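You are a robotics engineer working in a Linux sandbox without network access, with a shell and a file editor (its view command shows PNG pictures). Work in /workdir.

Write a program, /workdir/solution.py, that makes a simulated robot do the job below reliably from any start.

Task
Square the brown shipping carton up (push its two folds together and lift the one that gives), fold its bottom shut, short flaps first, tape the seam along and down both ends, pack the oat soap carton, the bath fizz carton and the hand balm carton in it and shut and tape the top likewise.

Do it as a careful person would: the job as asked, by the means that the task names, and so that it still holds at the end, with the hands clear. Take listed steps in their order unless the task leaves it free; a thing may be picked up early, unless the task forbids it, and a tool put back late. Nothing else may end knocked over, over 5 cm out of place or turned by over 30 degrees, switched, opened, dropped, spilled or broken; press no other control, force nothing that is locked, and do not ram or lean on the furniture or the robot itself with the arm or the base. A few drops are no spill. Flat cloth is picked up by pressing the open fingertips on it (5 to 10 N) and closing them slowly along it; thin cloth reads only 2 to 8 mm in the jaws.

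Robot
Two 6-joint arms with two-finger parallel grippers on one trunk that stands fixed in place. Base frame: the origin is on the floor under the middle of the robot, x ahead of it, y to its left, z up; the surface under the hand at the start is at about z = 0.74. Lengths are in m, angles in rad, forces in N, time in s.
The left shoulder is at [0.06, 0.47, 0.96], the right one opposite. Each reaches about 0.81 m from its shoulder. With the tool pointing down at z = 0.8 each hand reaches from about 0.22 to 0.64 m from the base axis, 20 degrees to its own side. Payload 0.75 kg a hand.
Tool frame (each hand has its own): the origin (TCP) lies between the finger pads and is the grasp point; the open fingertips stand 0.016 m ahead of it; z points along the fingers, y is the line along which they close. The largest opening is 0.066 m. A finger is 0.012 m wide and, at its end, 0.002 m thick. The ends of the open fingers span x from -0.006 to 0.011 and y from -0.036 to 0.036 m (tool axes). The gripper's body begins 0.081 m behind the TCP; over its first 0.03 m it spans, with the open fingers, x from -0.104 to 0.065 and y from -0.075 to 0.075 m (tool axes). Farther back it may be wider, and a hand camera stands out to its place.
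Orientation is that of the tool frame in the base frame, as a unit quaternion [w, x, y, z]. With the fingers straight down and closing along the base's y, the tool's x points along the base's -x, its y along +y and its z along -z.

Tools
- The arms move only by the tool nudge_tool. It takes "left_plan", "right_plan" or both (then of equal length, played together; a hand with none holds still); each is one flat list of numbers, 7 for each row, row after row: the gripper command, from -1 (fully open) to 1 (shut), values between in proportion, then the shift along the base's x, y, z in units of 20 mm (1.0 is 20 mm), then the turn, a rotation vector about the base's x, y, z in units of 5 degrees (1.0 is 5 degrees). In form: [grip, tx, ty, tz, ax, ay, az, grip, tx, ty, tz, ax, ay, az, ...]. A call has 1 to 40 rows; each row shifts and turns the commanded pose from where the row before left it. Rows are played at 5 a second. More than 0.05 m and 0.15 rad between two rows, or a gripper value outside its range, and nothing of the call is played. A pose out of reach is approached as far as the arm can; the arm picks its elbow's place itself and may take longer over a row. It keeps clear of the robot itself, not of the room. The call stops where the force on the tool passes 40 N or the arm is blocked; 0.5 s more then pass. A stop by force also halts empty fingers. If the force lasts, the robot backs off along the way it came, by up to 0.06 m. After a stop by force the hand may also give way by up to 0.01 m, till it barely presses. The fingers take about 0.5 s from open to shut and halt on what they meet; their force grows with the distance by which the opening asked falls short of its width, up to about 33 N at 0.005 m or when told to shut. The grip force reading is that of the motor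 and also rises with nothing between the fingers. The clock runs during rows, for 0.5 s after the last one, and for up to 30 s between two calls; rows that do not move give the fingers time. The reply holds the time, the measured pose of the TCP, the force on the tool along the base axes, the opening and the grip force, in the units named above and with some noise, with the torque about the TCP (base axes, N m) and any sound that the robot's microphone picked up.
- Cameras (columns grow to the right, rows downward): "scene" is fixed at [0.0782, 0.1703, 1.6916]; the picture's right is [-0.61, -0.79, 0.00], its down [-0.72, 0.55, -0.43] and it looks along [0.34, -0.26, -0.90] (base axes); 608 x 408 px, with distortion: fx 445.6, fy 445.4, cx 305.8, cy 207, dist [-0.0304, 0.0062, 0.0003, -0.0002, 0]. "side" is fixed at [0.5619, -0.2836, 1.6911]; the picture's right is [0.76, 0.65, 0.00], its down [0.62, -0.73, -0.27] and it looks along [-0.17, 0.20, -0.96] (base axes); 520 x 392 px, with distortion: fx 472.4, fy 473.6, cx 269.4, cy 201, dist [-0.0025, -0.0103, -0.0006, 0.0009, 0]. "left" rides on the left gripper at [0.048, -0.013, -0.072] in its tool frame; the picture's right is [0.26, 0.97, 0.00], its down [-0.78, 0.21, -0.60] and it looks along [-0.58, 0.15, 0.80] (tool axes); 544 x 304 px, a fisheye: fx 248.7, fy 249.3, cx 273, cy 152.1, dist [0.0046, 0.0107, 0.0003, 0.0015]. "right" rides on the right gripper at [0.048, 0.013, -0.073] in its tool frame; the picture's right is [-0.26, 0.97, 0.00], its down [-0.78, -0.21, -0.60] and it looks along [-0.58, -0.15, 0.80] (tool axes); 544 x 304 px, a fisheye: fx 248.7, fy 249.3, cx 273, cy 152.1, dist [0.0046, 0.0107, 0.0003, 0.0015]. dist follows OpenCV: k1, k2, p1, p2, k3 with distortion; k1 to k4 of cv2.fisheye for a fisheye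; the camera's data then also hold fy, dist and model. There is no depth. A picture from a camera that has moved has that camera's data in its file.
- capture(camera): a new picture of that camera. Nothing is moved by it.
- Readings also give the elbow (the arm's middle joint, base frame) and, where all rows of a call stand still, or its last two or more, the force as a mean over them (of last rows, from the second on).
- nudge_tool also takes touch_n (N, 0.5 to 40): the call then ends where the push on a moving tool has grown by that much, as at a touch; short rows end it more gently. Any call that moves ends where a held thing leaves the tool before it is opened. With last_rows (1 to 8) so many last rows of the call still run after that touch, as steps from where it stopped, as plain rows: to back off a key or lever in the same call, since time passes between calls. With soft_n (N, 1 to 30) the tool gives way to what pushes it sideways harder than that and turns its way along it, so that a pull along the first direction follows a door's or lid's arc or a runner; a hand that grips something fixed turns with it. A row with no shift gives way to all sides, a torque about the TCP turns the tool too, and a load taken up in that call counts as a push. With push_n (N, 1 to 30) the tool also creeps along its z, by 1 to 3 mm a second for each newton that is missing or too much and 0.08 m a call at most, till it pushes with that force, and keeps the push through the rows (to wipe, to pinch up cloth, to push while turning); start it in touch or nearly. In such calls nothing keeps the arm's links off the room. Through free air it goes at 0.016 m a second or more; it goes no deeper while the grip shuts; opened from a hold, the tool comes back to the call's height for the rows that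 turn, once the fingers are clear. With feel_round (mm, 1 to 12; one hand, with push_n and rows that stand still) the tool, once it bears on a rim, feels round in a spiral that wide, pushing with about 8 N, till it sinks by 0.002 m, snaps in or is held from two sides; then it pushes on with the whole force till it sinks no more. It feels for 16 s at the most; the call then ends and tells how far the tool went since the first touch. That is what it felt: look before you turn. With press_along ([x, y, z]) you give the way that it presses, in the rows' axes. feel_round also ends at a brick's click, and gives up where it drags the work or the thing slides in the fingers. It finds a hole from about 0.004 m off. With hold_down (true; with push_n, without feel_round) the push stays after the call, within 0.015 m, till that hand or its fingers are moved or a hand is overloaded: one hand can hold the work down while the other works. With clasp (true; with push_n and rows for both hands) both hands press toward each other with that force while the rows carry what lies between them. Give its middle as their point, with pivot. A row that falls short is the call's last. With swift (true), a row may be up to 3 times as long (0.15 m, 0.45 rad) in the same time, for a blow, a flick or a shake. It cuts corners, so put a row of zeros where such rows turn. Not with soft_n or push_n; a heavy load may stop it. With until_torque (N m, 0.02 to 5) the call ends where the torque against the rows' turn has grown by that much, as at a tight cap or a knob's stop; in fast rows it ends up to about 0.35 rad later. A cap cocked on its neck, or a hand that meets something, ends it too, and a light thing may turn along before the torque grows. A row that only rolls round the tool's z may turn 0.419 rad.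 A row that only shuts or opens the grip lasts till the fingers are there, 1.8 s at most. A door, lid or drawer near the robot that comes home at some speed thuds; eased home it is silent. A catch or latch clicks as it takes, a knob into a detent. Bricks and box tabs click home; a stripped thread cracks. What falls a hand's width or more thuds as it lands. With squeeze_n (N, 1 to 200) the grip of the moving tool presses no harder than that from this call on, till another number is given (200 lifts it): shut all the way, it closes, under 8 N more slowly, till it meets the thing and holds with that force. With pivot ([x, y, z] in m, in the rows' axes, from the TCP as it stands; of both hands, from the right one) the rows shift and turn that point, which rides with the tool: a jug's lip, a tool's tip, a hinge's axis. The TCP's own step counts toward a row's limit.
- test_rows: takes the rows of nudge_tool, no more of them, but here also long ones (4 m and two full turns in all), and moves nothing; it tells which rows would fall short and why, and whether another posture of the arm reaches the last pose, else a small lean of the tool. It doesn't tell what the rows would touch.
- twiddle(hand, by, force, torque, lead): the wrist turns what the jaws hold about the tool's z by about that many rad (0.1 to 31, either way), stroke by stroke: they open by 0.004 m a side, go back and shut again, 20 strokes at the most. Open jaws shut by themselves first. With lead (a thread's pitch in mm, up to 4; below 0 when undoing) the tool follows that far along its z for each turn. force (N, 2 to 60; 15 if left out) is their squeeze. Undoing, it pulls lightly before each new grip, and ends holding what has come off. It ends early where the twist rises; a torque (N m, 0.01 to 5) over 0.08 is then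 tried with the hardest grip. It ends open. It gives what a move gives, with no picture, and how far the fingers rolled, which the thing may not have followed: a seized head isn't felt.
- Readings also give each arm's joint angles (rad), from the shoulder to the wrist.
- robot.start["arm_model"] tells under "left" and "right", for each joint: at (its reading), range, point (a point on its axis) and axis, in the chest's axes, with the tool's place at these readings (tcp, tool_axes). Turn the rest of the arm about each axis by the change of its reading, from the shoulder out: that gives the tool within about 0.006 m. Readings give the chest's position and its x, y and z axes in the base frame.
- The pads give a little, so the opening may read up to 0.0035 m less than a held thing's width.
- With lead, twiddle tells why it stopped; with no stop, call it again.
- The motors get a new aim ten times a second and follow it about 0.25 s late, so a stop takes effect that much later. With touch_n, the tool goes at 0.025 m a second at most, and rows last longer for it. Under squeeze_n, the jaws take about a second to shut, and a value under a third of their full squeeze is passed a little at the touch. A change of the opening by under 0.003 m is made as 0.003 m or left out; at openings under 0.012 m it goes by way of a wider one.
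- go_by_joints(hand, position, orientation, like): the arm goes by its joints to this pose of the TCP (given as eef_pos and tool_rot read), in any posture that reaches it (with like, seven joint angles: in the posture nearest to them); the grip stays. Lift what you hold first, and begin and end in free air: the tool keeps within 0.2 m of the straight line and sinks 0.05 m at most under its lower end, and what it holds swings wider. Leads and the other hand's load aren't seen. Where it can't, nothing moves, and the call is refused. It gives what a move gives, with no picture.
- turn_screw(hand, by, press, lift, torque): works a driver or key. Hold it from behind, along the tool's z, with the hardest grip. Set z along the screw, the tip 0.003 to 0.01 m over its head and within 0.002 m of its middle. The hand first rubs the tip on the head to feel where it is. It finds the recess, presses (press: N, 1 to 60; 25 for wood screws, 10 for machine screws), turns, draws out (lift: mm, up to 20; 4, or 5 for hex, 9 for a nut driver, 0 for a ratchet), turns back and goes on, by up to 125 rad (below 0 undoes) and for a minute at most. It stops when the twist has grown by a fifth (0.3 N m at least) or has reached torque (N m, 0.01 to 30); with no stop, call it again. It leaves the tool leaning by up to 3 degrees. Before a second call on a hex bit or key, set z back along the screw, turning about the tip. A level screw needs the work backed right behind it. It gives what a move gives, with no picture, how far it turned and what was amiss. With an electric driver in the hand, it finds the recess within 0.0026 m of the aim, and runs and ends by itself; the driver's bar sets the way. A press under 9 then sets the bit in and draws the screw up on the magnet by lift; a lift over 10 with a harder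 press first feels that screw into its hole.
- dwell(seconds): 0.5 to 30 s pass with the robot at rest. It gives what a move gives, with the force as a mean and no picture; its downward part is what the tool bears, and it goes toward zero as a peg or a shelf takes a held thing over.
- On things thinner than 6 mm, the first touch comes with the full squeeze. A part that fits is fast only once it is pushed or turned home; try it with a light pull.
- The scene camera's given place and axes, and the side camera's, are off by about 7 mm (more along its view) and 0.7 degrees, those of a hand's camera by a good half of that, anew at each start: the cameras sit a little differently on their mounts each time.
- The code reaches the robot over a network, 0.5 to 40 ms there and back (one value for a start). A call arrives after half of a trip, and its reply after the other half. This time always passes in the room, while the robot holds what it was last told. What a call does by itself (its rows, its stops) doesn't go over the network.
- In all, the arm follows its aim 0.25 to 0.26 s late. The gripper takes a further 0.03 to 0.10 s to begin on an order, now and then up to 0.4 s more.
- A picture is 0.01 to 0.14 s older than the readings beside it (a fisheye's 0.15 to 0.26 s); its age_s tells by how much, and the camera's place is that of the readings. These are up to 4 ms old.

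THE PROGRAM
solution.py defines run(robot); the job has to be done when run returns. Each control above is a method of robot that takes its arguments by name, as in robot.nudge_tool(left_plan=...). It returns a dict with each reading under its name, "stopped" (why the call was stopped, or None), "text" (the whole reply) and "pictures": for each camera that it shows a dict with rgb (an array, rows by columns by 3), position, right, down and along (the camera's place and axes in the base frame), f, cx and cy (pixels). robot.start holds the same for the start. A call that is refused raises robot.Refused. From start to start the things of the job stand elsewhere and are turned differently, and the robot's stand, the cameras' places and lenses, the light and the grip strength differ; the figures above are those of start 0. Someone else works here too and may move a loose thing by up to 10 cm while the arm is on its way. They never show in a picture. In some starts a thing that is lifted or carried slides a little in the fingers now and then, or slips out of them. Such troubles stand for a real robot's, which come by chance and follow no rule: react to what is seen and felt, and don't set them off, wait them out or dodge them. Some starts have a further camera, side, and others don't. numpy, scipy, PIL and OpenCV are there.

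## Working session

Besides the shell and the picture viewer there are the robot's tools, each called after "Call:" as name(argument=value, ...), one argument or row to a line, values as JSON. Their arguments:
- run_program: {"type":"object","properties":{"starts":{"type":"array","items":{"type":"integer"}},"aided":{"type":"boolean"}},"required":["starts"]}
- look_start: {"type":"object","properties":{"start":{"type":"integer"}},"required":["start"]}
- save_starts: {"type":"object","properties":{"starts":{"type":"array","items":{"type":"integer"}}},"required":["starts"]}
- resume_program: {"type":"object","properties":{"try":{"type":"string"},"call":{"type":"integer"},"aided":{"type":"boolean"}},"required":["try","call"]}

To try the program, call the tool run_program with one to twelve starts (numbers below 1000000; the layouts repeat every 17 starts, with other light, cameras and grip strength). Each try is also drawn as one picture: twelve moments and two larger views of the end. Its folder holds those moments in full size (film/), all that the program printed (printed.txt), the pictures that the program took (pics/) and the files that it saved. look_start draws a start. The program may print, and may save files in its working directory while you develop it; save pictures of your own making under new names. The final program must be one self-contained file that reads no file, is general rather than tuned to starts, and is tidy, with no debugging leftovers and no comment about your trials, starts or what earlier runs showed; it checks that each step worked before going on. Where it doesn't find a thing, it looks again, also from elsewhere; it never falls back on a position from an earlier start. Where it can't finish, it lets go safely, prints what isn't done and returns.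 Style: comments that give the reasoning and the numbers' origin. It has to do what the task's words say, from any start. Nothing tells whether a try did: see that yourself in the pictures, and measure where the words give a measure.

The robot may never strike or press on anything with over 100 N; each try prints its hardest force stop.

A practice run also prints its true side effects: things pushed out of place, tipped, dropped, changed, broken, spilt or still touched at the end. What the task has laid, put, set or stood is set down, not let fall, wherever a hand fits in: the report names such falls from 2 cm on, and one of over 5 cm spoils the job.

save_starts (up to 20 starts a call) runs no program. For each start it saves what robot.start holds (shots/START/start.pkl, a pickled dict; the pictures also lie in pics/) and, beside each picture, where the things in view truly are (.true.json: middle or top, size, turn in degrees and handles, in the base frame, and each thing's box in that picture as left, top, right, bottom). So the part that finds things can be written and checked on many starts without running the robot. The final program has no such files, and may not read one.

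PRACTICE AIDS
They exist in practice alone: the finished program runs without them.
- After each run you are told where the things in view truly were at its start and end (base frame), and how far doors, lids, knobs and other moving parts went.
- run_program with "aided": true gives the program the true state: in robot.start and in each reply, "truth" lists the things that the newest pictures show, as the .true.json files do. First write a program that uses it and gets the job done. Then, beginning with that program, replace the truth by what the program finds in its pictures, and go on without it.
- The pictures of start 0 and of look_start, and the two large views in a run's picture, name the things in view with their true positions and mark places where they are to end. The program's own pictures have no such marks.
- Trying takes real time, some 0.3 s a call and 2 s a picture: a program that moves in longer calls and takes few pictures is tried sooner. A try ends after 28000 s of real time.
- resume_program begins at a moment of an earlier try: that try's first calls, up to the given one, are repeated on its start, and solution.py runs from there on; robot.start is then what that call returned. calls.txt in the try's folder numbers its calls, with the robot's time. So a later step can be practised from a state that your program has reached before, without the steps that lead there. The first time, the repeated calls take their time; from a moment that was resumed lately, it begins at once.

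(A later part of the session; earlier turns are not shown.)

```bash
cd /workdir && ls && wc -l src/*
```

```text
build.py
dev
fm
lg
mont.py
pics
runs
shots
solution.py
src
st
start0
t0.py
t1.py
v
vv
   141 src/10_geometry.py
   449 src/20_arm.py
   170 src/30_camera.py
   179 src/40_vision.py
   195 src/50_things.py
   215 src/55_cell.py
   113 src/60_moving.py
   139 src/62_squaring.py
   112 src/64_flaps.py
   210 src/66_taping.py
   156 src/68_packing.py
   100 src/80_job.py
  2179 total
```

```bash
cd /workdir && cat dev/hooks.py && cat st && cat dev/ld.py
```

```text
"""dev only: logging, saved views, marks"""
import prog,pickle,time,os,traceback,sys
from prog import *
np.set_printoptions(precision=4,suppress=True,linewidth=200)
S=dict(n=0,truth={},fresh=set(),t=0,views=0)
LOG=open('log.txt','a')
def log(*a): print(*a,file=LOG); LOG.flush()
def f(v,n=0): return '['+' '.join(f'{a:.{n}f}' for a in np.atleast_1d(v))+']'
def state(a): return f"{a.name[0]}{f(a.tip,3)} e{f(-a.miss[:3]*1e3)}{f(turn_of(a.frame.R@a.aim.R.T)/DEG)} F{f(a.force)} w{a.gap*1e3:.0f}"
def who():
    fr=sys._getframe(2)
    while fr.f_code.co_name in('move','call','travel','follow','roll_to','trim','grip','park','__init__','<lambda>','<genexpr>','<listcomp>') and fr.f_back: fr=fr.f_back
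    return f'{fr.f_code.co_name}:{fr.f_lineno}'
def carton():
    o=[]
    for k,t in sorted(S['truth'].items()):
        if k not in S['fresh']: continue
        if k=='C': o.append(f"C{t['centre']} y{t['yaw']:.0f} t{t['tilt']:.0f}")
        elif not k.startswith('C') and ('gun' in k or S.get('goods')) and 'board' not in k: o.append(f"{k[:4]}{t['centre']} y{t.get('yaw',0):.0f} t{t.get('tilt',0):.0f}")
        elif k.startswith('C ') and 'now' in t: o.append(k.split()[1][:1]+k.split()[2][0].upper()+f"{t['now']:.0f}")
    return ' '.join(o)
_call=Rig.call
def call(s,control,**k):
    w=who()
    try: r=_call(s,control,**k)
    except Trouble as e: log('REFUSED',w,e); raise
    S['n']+=1; S['t']=r.get('time',S['t']); S['fresh']=set()
    for t in r.get('truth') or []: n=t['name'].replace('brown shipping carton','C').strip(); S['truth'][n]=t; S['fresh'].add(n)
    arms=[a for a in s.arms if a.name+'_plan' in k or k.get('hand')==a.name]
    extra=[l for l in r['text'].split('\n') if not l.startswith(('left_','right_','chest','time','left joints','right joints','stop'))] if control!='capture' else [carton()]
    log(f"#{S['n']} {control[:2]} {w} t{S['t']:.0f}",' | '.join(state(a) for a in arms),r.get('stopped') or '',*extra)
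    if control=='nudge_tool' and S.get('watch') and any(w.startswith(x) for x in S['watch']):
        p=_call(s,'capture',camera='scene'); S['n']+=1; cv2.imwrite(f"s{S['n']:04d}.png",p['pictures']['scene']['rgb'][...,::-1]); S['fresh']=set()
        for t in p.get('truth') or []: n=t['name'].replace('brown shipping carton','C').strip(); S['truth'][n]=t; S['fresh'].add(n)
        T=truth_site(S['truth'],s.carton.posture); M=s.carton.mouth; R=s.right; g=S['truth'].get('red tape gun')
        log(f"      {S['n']} C",f(s.carton.frame.local(T.p)[:2]*1e3),f"{wrapped(T.yaw-M.yaw,np.pi)/DEG:.0f} t{S['truth']['C']['tilt']:.0f}",'R',f(M.local(R.frame(*R.contact))*1e3),f(R.force@M.R),'L',f(M.local(s.left.tip)*1e3),f(s.left.force@M.R),
            *(['gun err',f((g['centre']-(R.frame@gun_grip(*s.hanging))(-.1448,.0503,0))@M.R*1e3),f((g['handles'][0]-(R.frame@gun_grip(*s.hanging))(-.238,.033,0))@M.R*1e3)] if R.held is not None and g else []))
    return r
Rig.call=call
Rig.__getstate__=lambda s:{k:v for k,v in s.__dict__.items() if k!='robot'}
_init=View.__init__
def init(s,rig,arm,*a,**k):
    _init(s,rig,arm,*a,**k); s.truth={n:S['truth'][n] for n in S['fresh']}; s.n=S['n']; s.lag=(arm.q-arm.wanted,arm.slack.copy()); s.miss=arm.tip-arm.aim.tip
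    pickle.dump(s,open(f"v{S['n']:04d}_{arm.name}.pkl",'wb'))
View.__init__=init
def peek(rig,cam='scene'):
    r=rig.call('capture',camera=cam); cv2.imwrite(f"s{S['n']:04d}.png",r['pictures'][cam]['rgb'][...,::-1])
def mark(name,obj): log(f"MARK {name} call {S['n']}"); pickle.dump((obj,{k:v for k,v in S.items() if k in('n','truth','fresh','t')}),open(f'mark_{name}.pk','wb'))
def unmark(path):
    obj,s=pickle.load(open(path,'rb')); S.update(s); return obj
import glob,contextlib
def resume(robot,run,name):
    """the mark of that run whose joint readings match robot.start"""
    best=None
    for p in glob.glob(f'/workdir/runs/{run}*/mark_{name}.pk'):
        c,s=pickle.load(open(p,'rb'))
        d=sum(np.abs(np.delete(robot.start[a.name+'_joint angles'],2)-a.angles).sum() for a in c.arms)
        if best is None or d<best[0]: best=(d,c,s,p)
    d,c,s,p=best; S.update(s); c.robot=robot; log('resume',p,round(d,4)); assert d<.05
    c.things['platform']=Rig(robot).things['platform']
    return modern(c)
def modern(c):
    for a in getattr(c,'arms',()):
        a.load=a.load or NO_LOAD; a.accepted=a.aim,a.wanted,a.ordered,a.slack
    return c
@contextlib.contextmanager
def guard(cell):
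    try: yield
    except Trouble as e: log('TROUBLE',e); print('TROUBLE',e)
_fc=prog.find_carton
def truth_site(T,posture):
    t=T.get('C')
    if not t: return None
    F=on_table(*t['centre'][:2],t['yaw']*DEG)
    return F if posture in('flat','lying') else F@Frame((.077 if posture=='bottom up' else -.077)*Y,np.eye(3))
def find_carton(views,expected,*a,**k):
    t=time.time(); r=_fc(views,expected,*a,**k); c=r[0]; T=truth_site(S['truth'],c.posture)
    log(f"   find {c.posture} n{len(views)} {a} found {r[1]:.2f} at {f(c.frame.p[:2]*1e3)} {c.frame.yaw/DEG:.1f} off {f(expected.frame.local(c.frame.p)[:2]*1e3)} {wrapped(c.frame.yaw-expected.frame.yaw)/DEG:.1f}",f"truth {f(T.local(c.frame.p)[:2]*1e3)} {wrapped(c.frame.yaw-T.yaw,np.pi)/DEG:.1f}" if T else '',f'h{r[2]*1e3:.1f} skew {c.skew/DEG:.1f} flaps {f(c.flaps/DEG)} {time.time()-t:.1f}s'); return r
prog.find_carton=find_carton
_fit=prog.fit_carton
def fit_carton(views,guess,spread):
    r=_fit(views,guess,spread); c=r[0]
    if spread<.005:
        T=truth_site(S['truth'],c.posture)
        log(f"   confirm {c.posture} found {r[1]:.2f} off {f(guess.frame.local(c.frame.p)[:2]*1e3,1)} {wrapped(c.frame.yaw-guess.frame.yaw)/DEG:.1f}",f"truth {f(T.local(c.frame.p)[:2]*1e3)} {wrapped(c.frame.yaw-T.yaw,np.pi)/DEG:.1f}" if T else '')
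    return r
prog.fit_carton=fit_carton
_hg=prog.hold_gun
def hold_gun(cell):
    try: return _hg(cell)
    finally: log('   grip',f(np.r_[cell.hanging[0],np.array(cell.hanging[1:])*1e3],1))
prog.hold_gun=hold_gun

_st=prog.still_there
def still_there(view,frame,shape,name):
    try: r=_st(view,frame,shape,name)
    except Trouble:
        n,fd,_=fit(lambda *n:(frame@Frame(vec(*n[:3]),Rz(n[3]))).world(shape),np.zeros(4),(.003,.003,.001,DEG),tones([view]),(12,8,5,3)); log('   NOT there',name,f(n*1e3,1),round(fd,2)); raise
    t=S['truth'].get(name); log('   there',name[:4],f(frame.local(r.p)*1e3,1),f"{wrapped(r.yaw-frame.yaw)/DEG:.1f}",*(['truth',f((r.p-t['centre'])*1e3),f"{wrapped(r.yaw-t['yaw']*DEG,np.pi)/DEG:.1f}"] if t else [])); return r
prog.still_there=still_there
T0=time.time()
def _print(*a): log('PRINT',*a); print(f"[#{S['n']} t{S['t']:.0f}]",*a)
def attempt(what,step,cell):
    name=getattr(step,'__name__','pack'); log('STEP',what,name,f'wall {time.time()-T0:.0f}s')
    if S.get('stop') and S['stop'](what,name,cell): mark('stop',cell); raise SystemExit
    try: step(cell); ok=True
    except Trouble as e: _print(f'Trouble while {what}: {e}'); ok=False; S['troubles']=S.get('troubles',0)+1
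    except Exception: log(traceback.format_exc()); print(traceback.format_exc()[-400:]); mark('bug',cell); raise SystemExit
    peek(cell); mark(f"{S['n']}",cell)
    if S.get('troubles',0)>S.get('patience',4): raise SystemExit
    return ok
prog.attempt=attempt
def go(robot,cell=None,first=None,**k):
    """the job, from the start or from a mark; first = a step to do before"""
    S['troubles']=0; S.update(k); prog.print=_print
    if cell: prog.Cell=lambda r:cell
    try:
        if first and not attempt('first',first,cell): attempt('first',recover,cell)
        prog.run(robot)
    except SystemExit: print('stopped at',S['n'])
    print(f"calls {S['n']} t {S['t']:.0f} wall {time.time()-T0:.0f}")
for _n in ('tuck','fold','fetch_gun','run_tape'):
    def _w(cell,_f=getattr(prog,_n),_n=_n): _f(cell); log('DID',_n); mark(f"{S['n']}",cell)
    setattr(prog,_n,_w)
#!/bin/bash
# st run [lo hi]: compact log (no travel, no looks), optionally between call numbers
d=$(ls -d /workdir/runs/${1:-}* | tail -1)
awk -v lo=${2:-0} -v hi=${3:-99999} '/^#/{n=substr($1,2)+0} n>=lo&&n<=hi' $d/log.txt | grep -v " go \| ca init\|nu init\|nu look\|nu stand_by\|^MARK" | sed 's/ the commanded pose is now the measured one//' | cut -c1-${W:-170}
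import sys,os; sys.path.insert(0,'/workdir/dev'); os.makedirs('/tmp/dry',exist_ok=True); os.chdir('/tmp/dry')
from hooks import *
import glob
def rundirs(r): return sorted(glob.glob(f'/workdir/runs/{r}*'))
def last(): return sorted(glob.glob('/workdir/runs/*'),key=os.path.getmtime)[-1]
def load(d,name='survey'): return modern(pickle.load(open(f'{d}/mark_{name}.pk','rb'))[0])
def views_of(d,lo=0,hi=9999): return [pickle.load(open(p,'rb')) for p in sorted(glob.glob(d+'/v0*.pkl')) if lo<=int(p.split('/')[-1][1:5])<=hi]
def truth_of(views): return {k:t for v in views for k,t in v.truth.items()}
def sheet(ims,cols,scale=1,name='/workdir/v/m.png'):
    ims=[cv2.resize(i,None,fx=scale,fy=scale,interpolation=cv2.INTER_AREA if scale<1 else cv2.INTER_CUBIC) for i in ims]
    H=max(i.shape[0] for i in ims);W=max(i.shape[1] for i in ims)
    ims=[cv2.copyMakeBorder(i,0,H-i.shape[0],0,W-i.shape[1],0) for i in ims]
    while len(ims)%cols: ims.append(np.zeros_like(ims[0]))
    cv2.imwrite(name,np.vstack([np.hstack(ims[i:i+cols]) for i in range(0,len(ims),cols)]))
def bgr(v,label=None):
    im=v.rgb[...,::-1].copy()
    if label is not None: cv2.putText(im,str(label),(4,16),0,.55,(0,255,255),1)
    return im
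def survey_data():
    for d in rundirs('042')+rundirs('043'):
        rig,views,P=load(d)
        for v in views: v.develop()
        yield d.split('start')[-1],rig,views,P,truth_of(views)
def fr(t): return Frame(vec(*t['centre']),Rz(t['yaw']*DEG))
def draw(v,shape,scale=1.5,im=None,col=(0,0,255),behind=()):
    if im is None: im=cv2.resize(v.rgb[...,::-1],None,fx=scale,fy=scale,interpolation=cv2.INTER_CUBIC)
    P=points_on(shape,*stations(shape,.005))[0]
    P=P[~hidden(v.eye.p,P,np.array([*shape,*behind]))&(v.eye.local(P)[:,2]>.02)]
    for u in v.pixels(P): cv2.circle(im,tuple(int(round(c*16)) for c in (u+.5)*scale-.5),12,col,-1,cv2.LINE_AA,4)
    return im
def why(cell,needs,site):
    o=[]
    for n_,way in enumerate(needs.ways):
        arm=way.arm; e,style,b=cell.judge(way,site); aims=[a.within(site,*style) for a in way.aims]
        room,b=arm.best_bend(aims); q=np.array([arm.solve(a.tip,a.R,b) for a in aims])-arm.errors[:6]
        m=np.minimum(q-LOWEST,HIGHEST-q); m[:,4]=np.minimum(m[:,4],abs(q[:,4])); k,j=np.unravel_index(m.argmin(),m.shape)
        w=[(room/10/DEG,f'{arm.name[0]}{n_}.{k}q{j+1}')]
        for k,a in enumerate(aims):
            P=arm.shape(arm.solve(a.tip,a.R,b),a.gap,way.held,bare=.03)
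            if way.load[1]: w.append((arm.reserve(arm.solve(a.tip,a.R,b),way.load)/.8,f'r{n_}.{k}-stall'))
            w+=[(clearance(P,B)/.015,f'{arm.name[0]}{n_}.{k}-{n[:5]}') for n,B in cell.things.items() if n not in way.touches]
        o.append(min(w))
    o+=[(clearance(site.world(needs.swept),B)/.015,f'C-{n[:5]}') for n,B in cell.things.items() if n not in ('carton','table')]
    return ' '.join(f'{n}:{e:.1f}' for e,n in sorted(o)[:3] if e<1) or 'ok'
def fs(F): return f'({F.p[0]*1e3:.0f} {F.p[1]*1e3:.0f} {F.yaw/DEG:.0f})'
def plan_view(cell,extra=(),name='/workdir/v/m.png',ret=False):
    im=np.full((600,900,3),255,np.uint8); px=lambda p:(int(350-p[1]*700),int(600-p[0]*700))
    for n,B in cell.things.items():
        if n=='table': continue
        for b in B:
            for p in b.skin(.01):
                if p[2]>.735: cv2.circle(im,px(p),0,(0,0,0) if p[2]<.77 else(190,190,190),-1)
    for P,col in extra:
        for p in P: cv2.circle(im,px(p),1,col,-1)
    if ret: return im
    cv2.imwrite(name,im)
```

```bash
cd /workdir && cat src/10_geometry.py src/55_cell.py
```

```text
import itertools
import re
from collections import Counter
from dataclasses import dataclass, field, replace
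from functools import partial

import cv2
import numpy as np
from scipy.ndimage import gaussian_filter, maximum_filter
from scipy.spatial import cKDTree
from scipy.spatial.transform import Rotation

# ======================================================================================
# Geometry. Lengths are in metres, angles in radians, forces in newtons.
# ======================================================================================

DEG = np.pi / 180
X, Y, Z = np.eye(3)
TABLE = 0.74  # the calibration is shifted so that the table top lies exactly here


class Trouble(Exception):
    """A step did not work; the text says what was seen or felt."""


class Refusal(Trouble):
    """The robot did not take an order, and nothing has moved."""


def vec(*numbers):
    return np.array(numbers, float)


def length(v):
    return np.linalg.norm(v, axis=-1)


def unit(v):
    return v / length(v)[..., None]


def wrapped(angle, period=2 * np.pi):
    return (angle + period / 2) % period - period / 2


def turned(rotation_vector):
    return Rotation.from_rotvec(rotation_vector).as_matrix()


def turn_of(R):
    return Rotation.from_matrix(R).as_rotvec()


def turn_about(k, angle):
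    """The turn about axis k, for one angle or an array of them."""
    R = np.zeros(np.shape(angle) + (3, 3))
    R[..., k, k], R[..., k - 1, k - 2], R[..., k - 2, k - 1] = 1, np.sin(angle), -np.sin(angle)
    R[..., k - 1, k - 1] = R[..., k - 2, k - 2] = np.cos(angle)
    return R


Rx, Ry, Rz = (partial(turn_about, k) for k in range(3))


def axes_from(z, x):
    """Axes with the given z, and x as near to the given one as can be."""
    z = unit(z)
    x = unit(x - z * (x @ z))
    return np.column_stack([x, np.cross(z, x), z])


DOWN = axes_from(-Z, -X)


def slanted(heading, slant, spin=0.0):
    """Tool axes for fingers that slant from straight down toward `heading` (degrees).

    Without spin the fingers close along a level line; at 90 degrees, in the upright plane.
    """
    return Rz(heading * DEG) @ Ry(-slant * DEG) @ DOWN @ Rz(spin * DEG)


@dataclass(frozen=True)
class Frame:
    """A place and three axes. Called with local coordinates, it gives the point."""

    p: np.ndarray
    R: np.ndarray

    def __call__(self, *local):
        return self.p + self.R @ local

    def __matmul__(self, other):
        return Frame(self(*other.p), self.R @ other.R)

    def inverse(self):
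        return Frame(-self.R.T @ self.p, self.R.T)

    def local(self, points):
        return (points - self.p) @ self.R

    def world(self, points):
        return points @ self.R.T + self.p

    @property
    def yaw(self):
        return np.arctan2(self.R[1, 0], self.R[0, 0])


def on_table(x, y, yaw, height=0.0):
    return Frame(vec(x, y, TABLE + height), Rz(yaw))


BASE = Frame(np.zeros(3), np.eye(3))


class Block:
    """A cuboid between two corners that are given in a frame."""

    def __init__(self, low, high, frame=BASE):
        self.half = np.subtract(high, low) / 2
        self.frame = Frame(frame(*(low + self.half)), frame.R)

    def distance(self, points):
        """From each point to the surface; below zero inside."""
        d = np.abs(self.frame.local(points)) - self.half
        return length(np.maximum(d, 0)) + np.minimum(d.max(-1), 0)

    def skin(self, spacing=0.016):
        """Points all over the surface."""
        ticks = [np.linspace(-1, 1, int(2 * h / spacing) + 2) for h in self.half]
        grid = np.array(list(itertools.product(*ticks)))
        return self.frame.world(grid[np.abs(grid).max(1) == 1] * self.half)


def clearance(points, blocks):
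    """The least distance of the points from the blocks; exact only under 0.05 m."""
    low, high = points.min(0), points.max(0)
    middle, radius = (low + high) / 2, length(high - low) / 2
    near = [b for b in blocks if b.distance(middle) < radius + 0.05]
    return min([0.05] + [b.distance(points).min() for b in near])
# ======================================================================================
# Knowing where the things are, and choosing where to work
# ======================================================================================

@dataclass(frozen=True)
class Way:
    """The aims that a hand will pass, in the frame of its work. It may take any style among
    the `swivels` and `spins` (see `Aim.within`), and come close to the things it `touches`."""

    arm: Arm
    aims: list
    swivels: tuple = (0,)
    spins: tuple = (0,)
    touches: tuple = ("carton",)
    held: np.ndarray = None  # what it will then carry, as in `Arm`
    load: tuple = NO_LOAD


@dataclass(frozen=True)
class Needs:
    """What a step needs of the carton's site: ways for the hands, and room for `swept` points.
    The search for a site begins at the `usual` one, which follows from the arms' reach."""

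    ways: list
    swept: np.ndarray
    usual: Frame = None


class Cell(Rig):
    """The rig, together with what it knows of the things."""

    def __init__(self, robot):
        super().__init__(robot)
        self.carton = self.gun = None
        self.home = None     # where the gun belongs, from when it is picked up until it is back
        self.hanging = None  # how the gun sits in the right hand (see `gun_grip`)
        self.sealed, self.packed = [], []  # the postures in which tape was seen to hold; the goods inside

    def note_carton(self, carton):
        self.carton, self.things["carton"] = carton, carton.blocks()

    def note_gun(self, frame):
        self.gun, self.things["tape gun"] = frame, gun_blocks(frame)

    def judge(self, way, site, enough=1.0, floor=-np.inf):
        """The best style for a way at a site: its ease, the style, and the wrist's bend.

        An ease of 1 means 10 degrees short of every joint's end, 15 mm clear of all things, and
        0.8 N m to spare. The search ends at `enough`, and spends no time on what is under `floor`.
        """
        arm, blocks, best = way.arm, self.blocks(*way.touches), (floor, None, None)
        for style in itertools.product(way.swivels, way.spins):
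            aims = [aim.within(site, *style) for aim in way.aims]
            room, bend = arm.best_bend(aims)
            ease = room / (10 * DEG)
            for aim in aims:
                if ease > best[0]:
                    q = arm.solve(aim.tip, aim.R, bend)
                    ease = min(ease, clearance(arm.shape(q, aim.gap, way.held, bare=0.03), blocks) / 0.015,
                               arm.reserve(q, way.load) / 0.8 if way.load[1] else ease)
            if ease > best[0]:
                best = ease, style, bend
            if ease >= enough:
                break
        return best

    def ease(self, needs, site, floor=-np.inf):
        """The least ease among the ways and the swept room of `needs`, up to 1."""
        least = min(1, clearance(site.world(needs.swept), self.blocks("table", "carton")) / 0.015)
        for way in needs.ways:
            if least > floor:
                least = min(least, self.judge(way, site, least, floor)[0])
        return least

    def look(self, arm, target, distance=0.34, unlike=(), side=Z, cone=1.2):
        """A picture of `target` from a free place near the hand, but away from earlier views.

        The place lies toward `side`, give or take `cone` as much sideways. A hand that holds
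        something down stays where it is.
        """
        if arm.busy:
            return [View(self, arm)]

        def cost(aim):
            eye = Frame(aim.tip, aim.R)(*MOUNT[arm.name].p)
            novelty = min([0.15] + [length(eye - view.eye.p) for view in unlike])
            return np.abs(arm.solve(aim.tip, aim.R) - arm.q) @ SWING - 8 * novelty

        neighbour = self.other(arm).cloud()
        gap = WIDEST if arm.held is None else arm.aim.gap
        aims = [looking(arm, target + distance * unit(side + cone * self.random.uniform(-1, 1, 3) * (1, 1, 0)), target,
                        self.random.uniform(-100, 100)).but(gap=gap) for _ in range(400)]
        for aim in sorted(aims, key=cost):
            q = arm.solve(aim.tip, aim.R)
            if arm.room(q) > 8 * DEG:
                points, sight = arm.shape(q, gap, arm.held), np.linspace(aim.tip, target, 8)
                if clearance(points, self.blocks()) > 0.04 and neighbour.query([*points, *sight])[0].min() > 0.05:
                    route = self.route(arm, aim, 1, attempts=40)
                    if route:
                        self.follow(arm, route, gap)
                        return [View(self, arm)]
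        return []


def identify(cell, views, points):
    """Find every thing in the calibrated views, and level the calibration on their heights."""
    carton, found, height = find_carton(views, Carton(on_table(0.4, -0.15, -90 * DEG)), 0.22, 66 * DEG)
    goods = {name: find_good(views, name, vec(0.45, 0.1), 0.4, TABLE + BOARD[2]) for name in GOODS}
    gun = find_gun(views, vec(0.45, -0.5), 0.4)
    missing = [name for name, thing in {"flat carton": found > 0.55, "tape gun": gun, **goods}.items() if not thing]
    if missing:
        raise Trouble("cannot find the " + " and the ".join(missing))
    level = np.mean([height, gun.p[2] - TABLE - GUN_HEIGHT]
                    + [good.frame.p[2] - good.half[2] - TABLE - BOARD[2] for good in goods.values()])
    for arm in cell.arms:
        arm.errors[14] -= level
        arm.aim = arm.aim.shifted(-level * Z)
    for view in views:
        view.place()
    cell.note_carton(carton)
    cell.note_gun(on_table(*gun.p[:2], gun.yaw, GUN_HEIGHT))
    cell.things.update({name: [good] for name, good in goods.items()})
    cell.things["board"] = [find_board(views, goods.values())]
    cell.things["leaflet"] = [find_leaflet(points - level * Z, cell.random)]


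def take_stock(cell):
    """Calibrate the arms and find the things; what is missed is looked for from other places."""
    # Until they are found: room for low things anywhere, and for tall ones at the back.
    cell.things["unknown"] = [Block((0.15, -0.8, 0.7), (1, 0.6, 0.86)), Block((0.55, -0.6, 0.7), (1, 0.2, 1.01))]
    cell.park(*cell.arms)
    views = survey(cell, scatter=0.03 if cell.left.errors.any() else 0.0)
    identify(cell, views, calibrate(cell, views))
    del cell.things["unknown"]


def locate(cell, *expected):
    """Find the carton, in one of the expected states, with both hands' cameras from ever more places."""
    views = []
    for reach in 0.06, 0.12, 0.2:
        for arm in cell.arms:
            views += cell.look(arm, expected[0].outline().mean(0), unlike=views)
        if len(views) > 2 or len(expected) == 1:
            carton, found, _ = max((find_carton(views, state, reach) for state in expected), key=lambda result: result[1])
            if found > 0.55:
                return cell.note_carton(carton)
    raise Trouble("cannot find the carton")


def apart(first, second):
    """About how far a carton's ends move between two frames."""
    return length(first.p - second.p) + HALF_LENGTH * abs(wrapped(first.yaw - second.yaw))


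def between(first, second, part):
    return on_table(*(first.p + part * (second.p - first.p))[:2], first.yaw + part * wrapped(second.yaw - first.yaw))


class Stance:
    """Hands that have gone to the first aims of their ways, and now work in the site's frame."""

    def __init__(self, cell, site, *ways):
        self.cell, self.site, self.styles, self.swept, goals = cell, site, {}, [], {}
        for way in ways:
            ease, style, bend = cell.judge(way, site, enough=1.2)
            if ease <= 0:
                raise Trouble("the hands have no room there")
            aims = [aim.within(site, *style) for aim in way.aims]
            self.styles[way.arm], goals[way.arm] = style, (aims[0], bend)
            self.swept += [way.arm.shape(way.arm.solve(aim.tip, aim.R, bend), aim.gap, way.held) for aim in aims]
        cell.travel({**self.hindrances(), **goals})

    def hindrances(self):
        """Where to send a free hand that has no part in the work but is in its way."""
        return {arm: parked(arm) for arm in self.cell.arms if arm not in self.styles and not arm.busy
                and arm.cloud().query(np.vstack(self.swept), distance_upper_bound=0.06)[0].min() < 0.05}

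    def move(self, ways, **options):
        return self.cell.move({arm: [aim.within(self.site, *self.styles[arm]) for aim in listed(way)]
                               for arm, way in ways.items()}, **options)

    def tip(self, arm):
        return self.site.local(arm.tip)


def stand_by(cell, *ways):
    """Take a stance at the carton and look once more: someone may have moved it meanwhile.

    From so near, the views can confirm its place, but are too narrow to find a new one.
    """
    stance = Stance(cell, cell.carton.frame, *ways)
    views = [View(cell, arm) for arm in stance.styles if arm.held is None]
    views = views or cell.look(cell.left, cell.carton.outline().mean(0), 0.38)
    cell.travel(stance.hindrances())
    carton, found, *_ = fit_carton(views, cell.carton, 0.003)
    if found > 0.42 and apart(stance.site, carton.frame) < 0.007:
        if len(views) > 1:
            cell.note_carton(carton)
            stance.site = carton.frame
        return stance
    locate(cell, cell.carton)
    if apart(stance.site, cell.carton.frame) > 0.015:
        raise Trouble("the carton was not where it had been seen")
    return Stance(cell, cell.carton.frame, *ways)


def still_there(view, frame, shape, name):
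    """A thing's frame, refined by a last view from near by; trouble if it has been moved."""
    def frame_at(*numbers):
        return frame @ Frame(vec(*numbers[:3]), Rz(numbers[3]))

    numbers, found, _ = fit(lambda *n: frame_at(*n).world(shape), np.zeros(4), (0.003, 0.003, 0.001, DEG), tones([view]), (12, 8, 5, 3))
    if found < 0.4 or length(numbers[:3]) > 0.007:
        raise Trouble(f"the {name} was not where it had been seen")
    return frame_at(*numbers)
```

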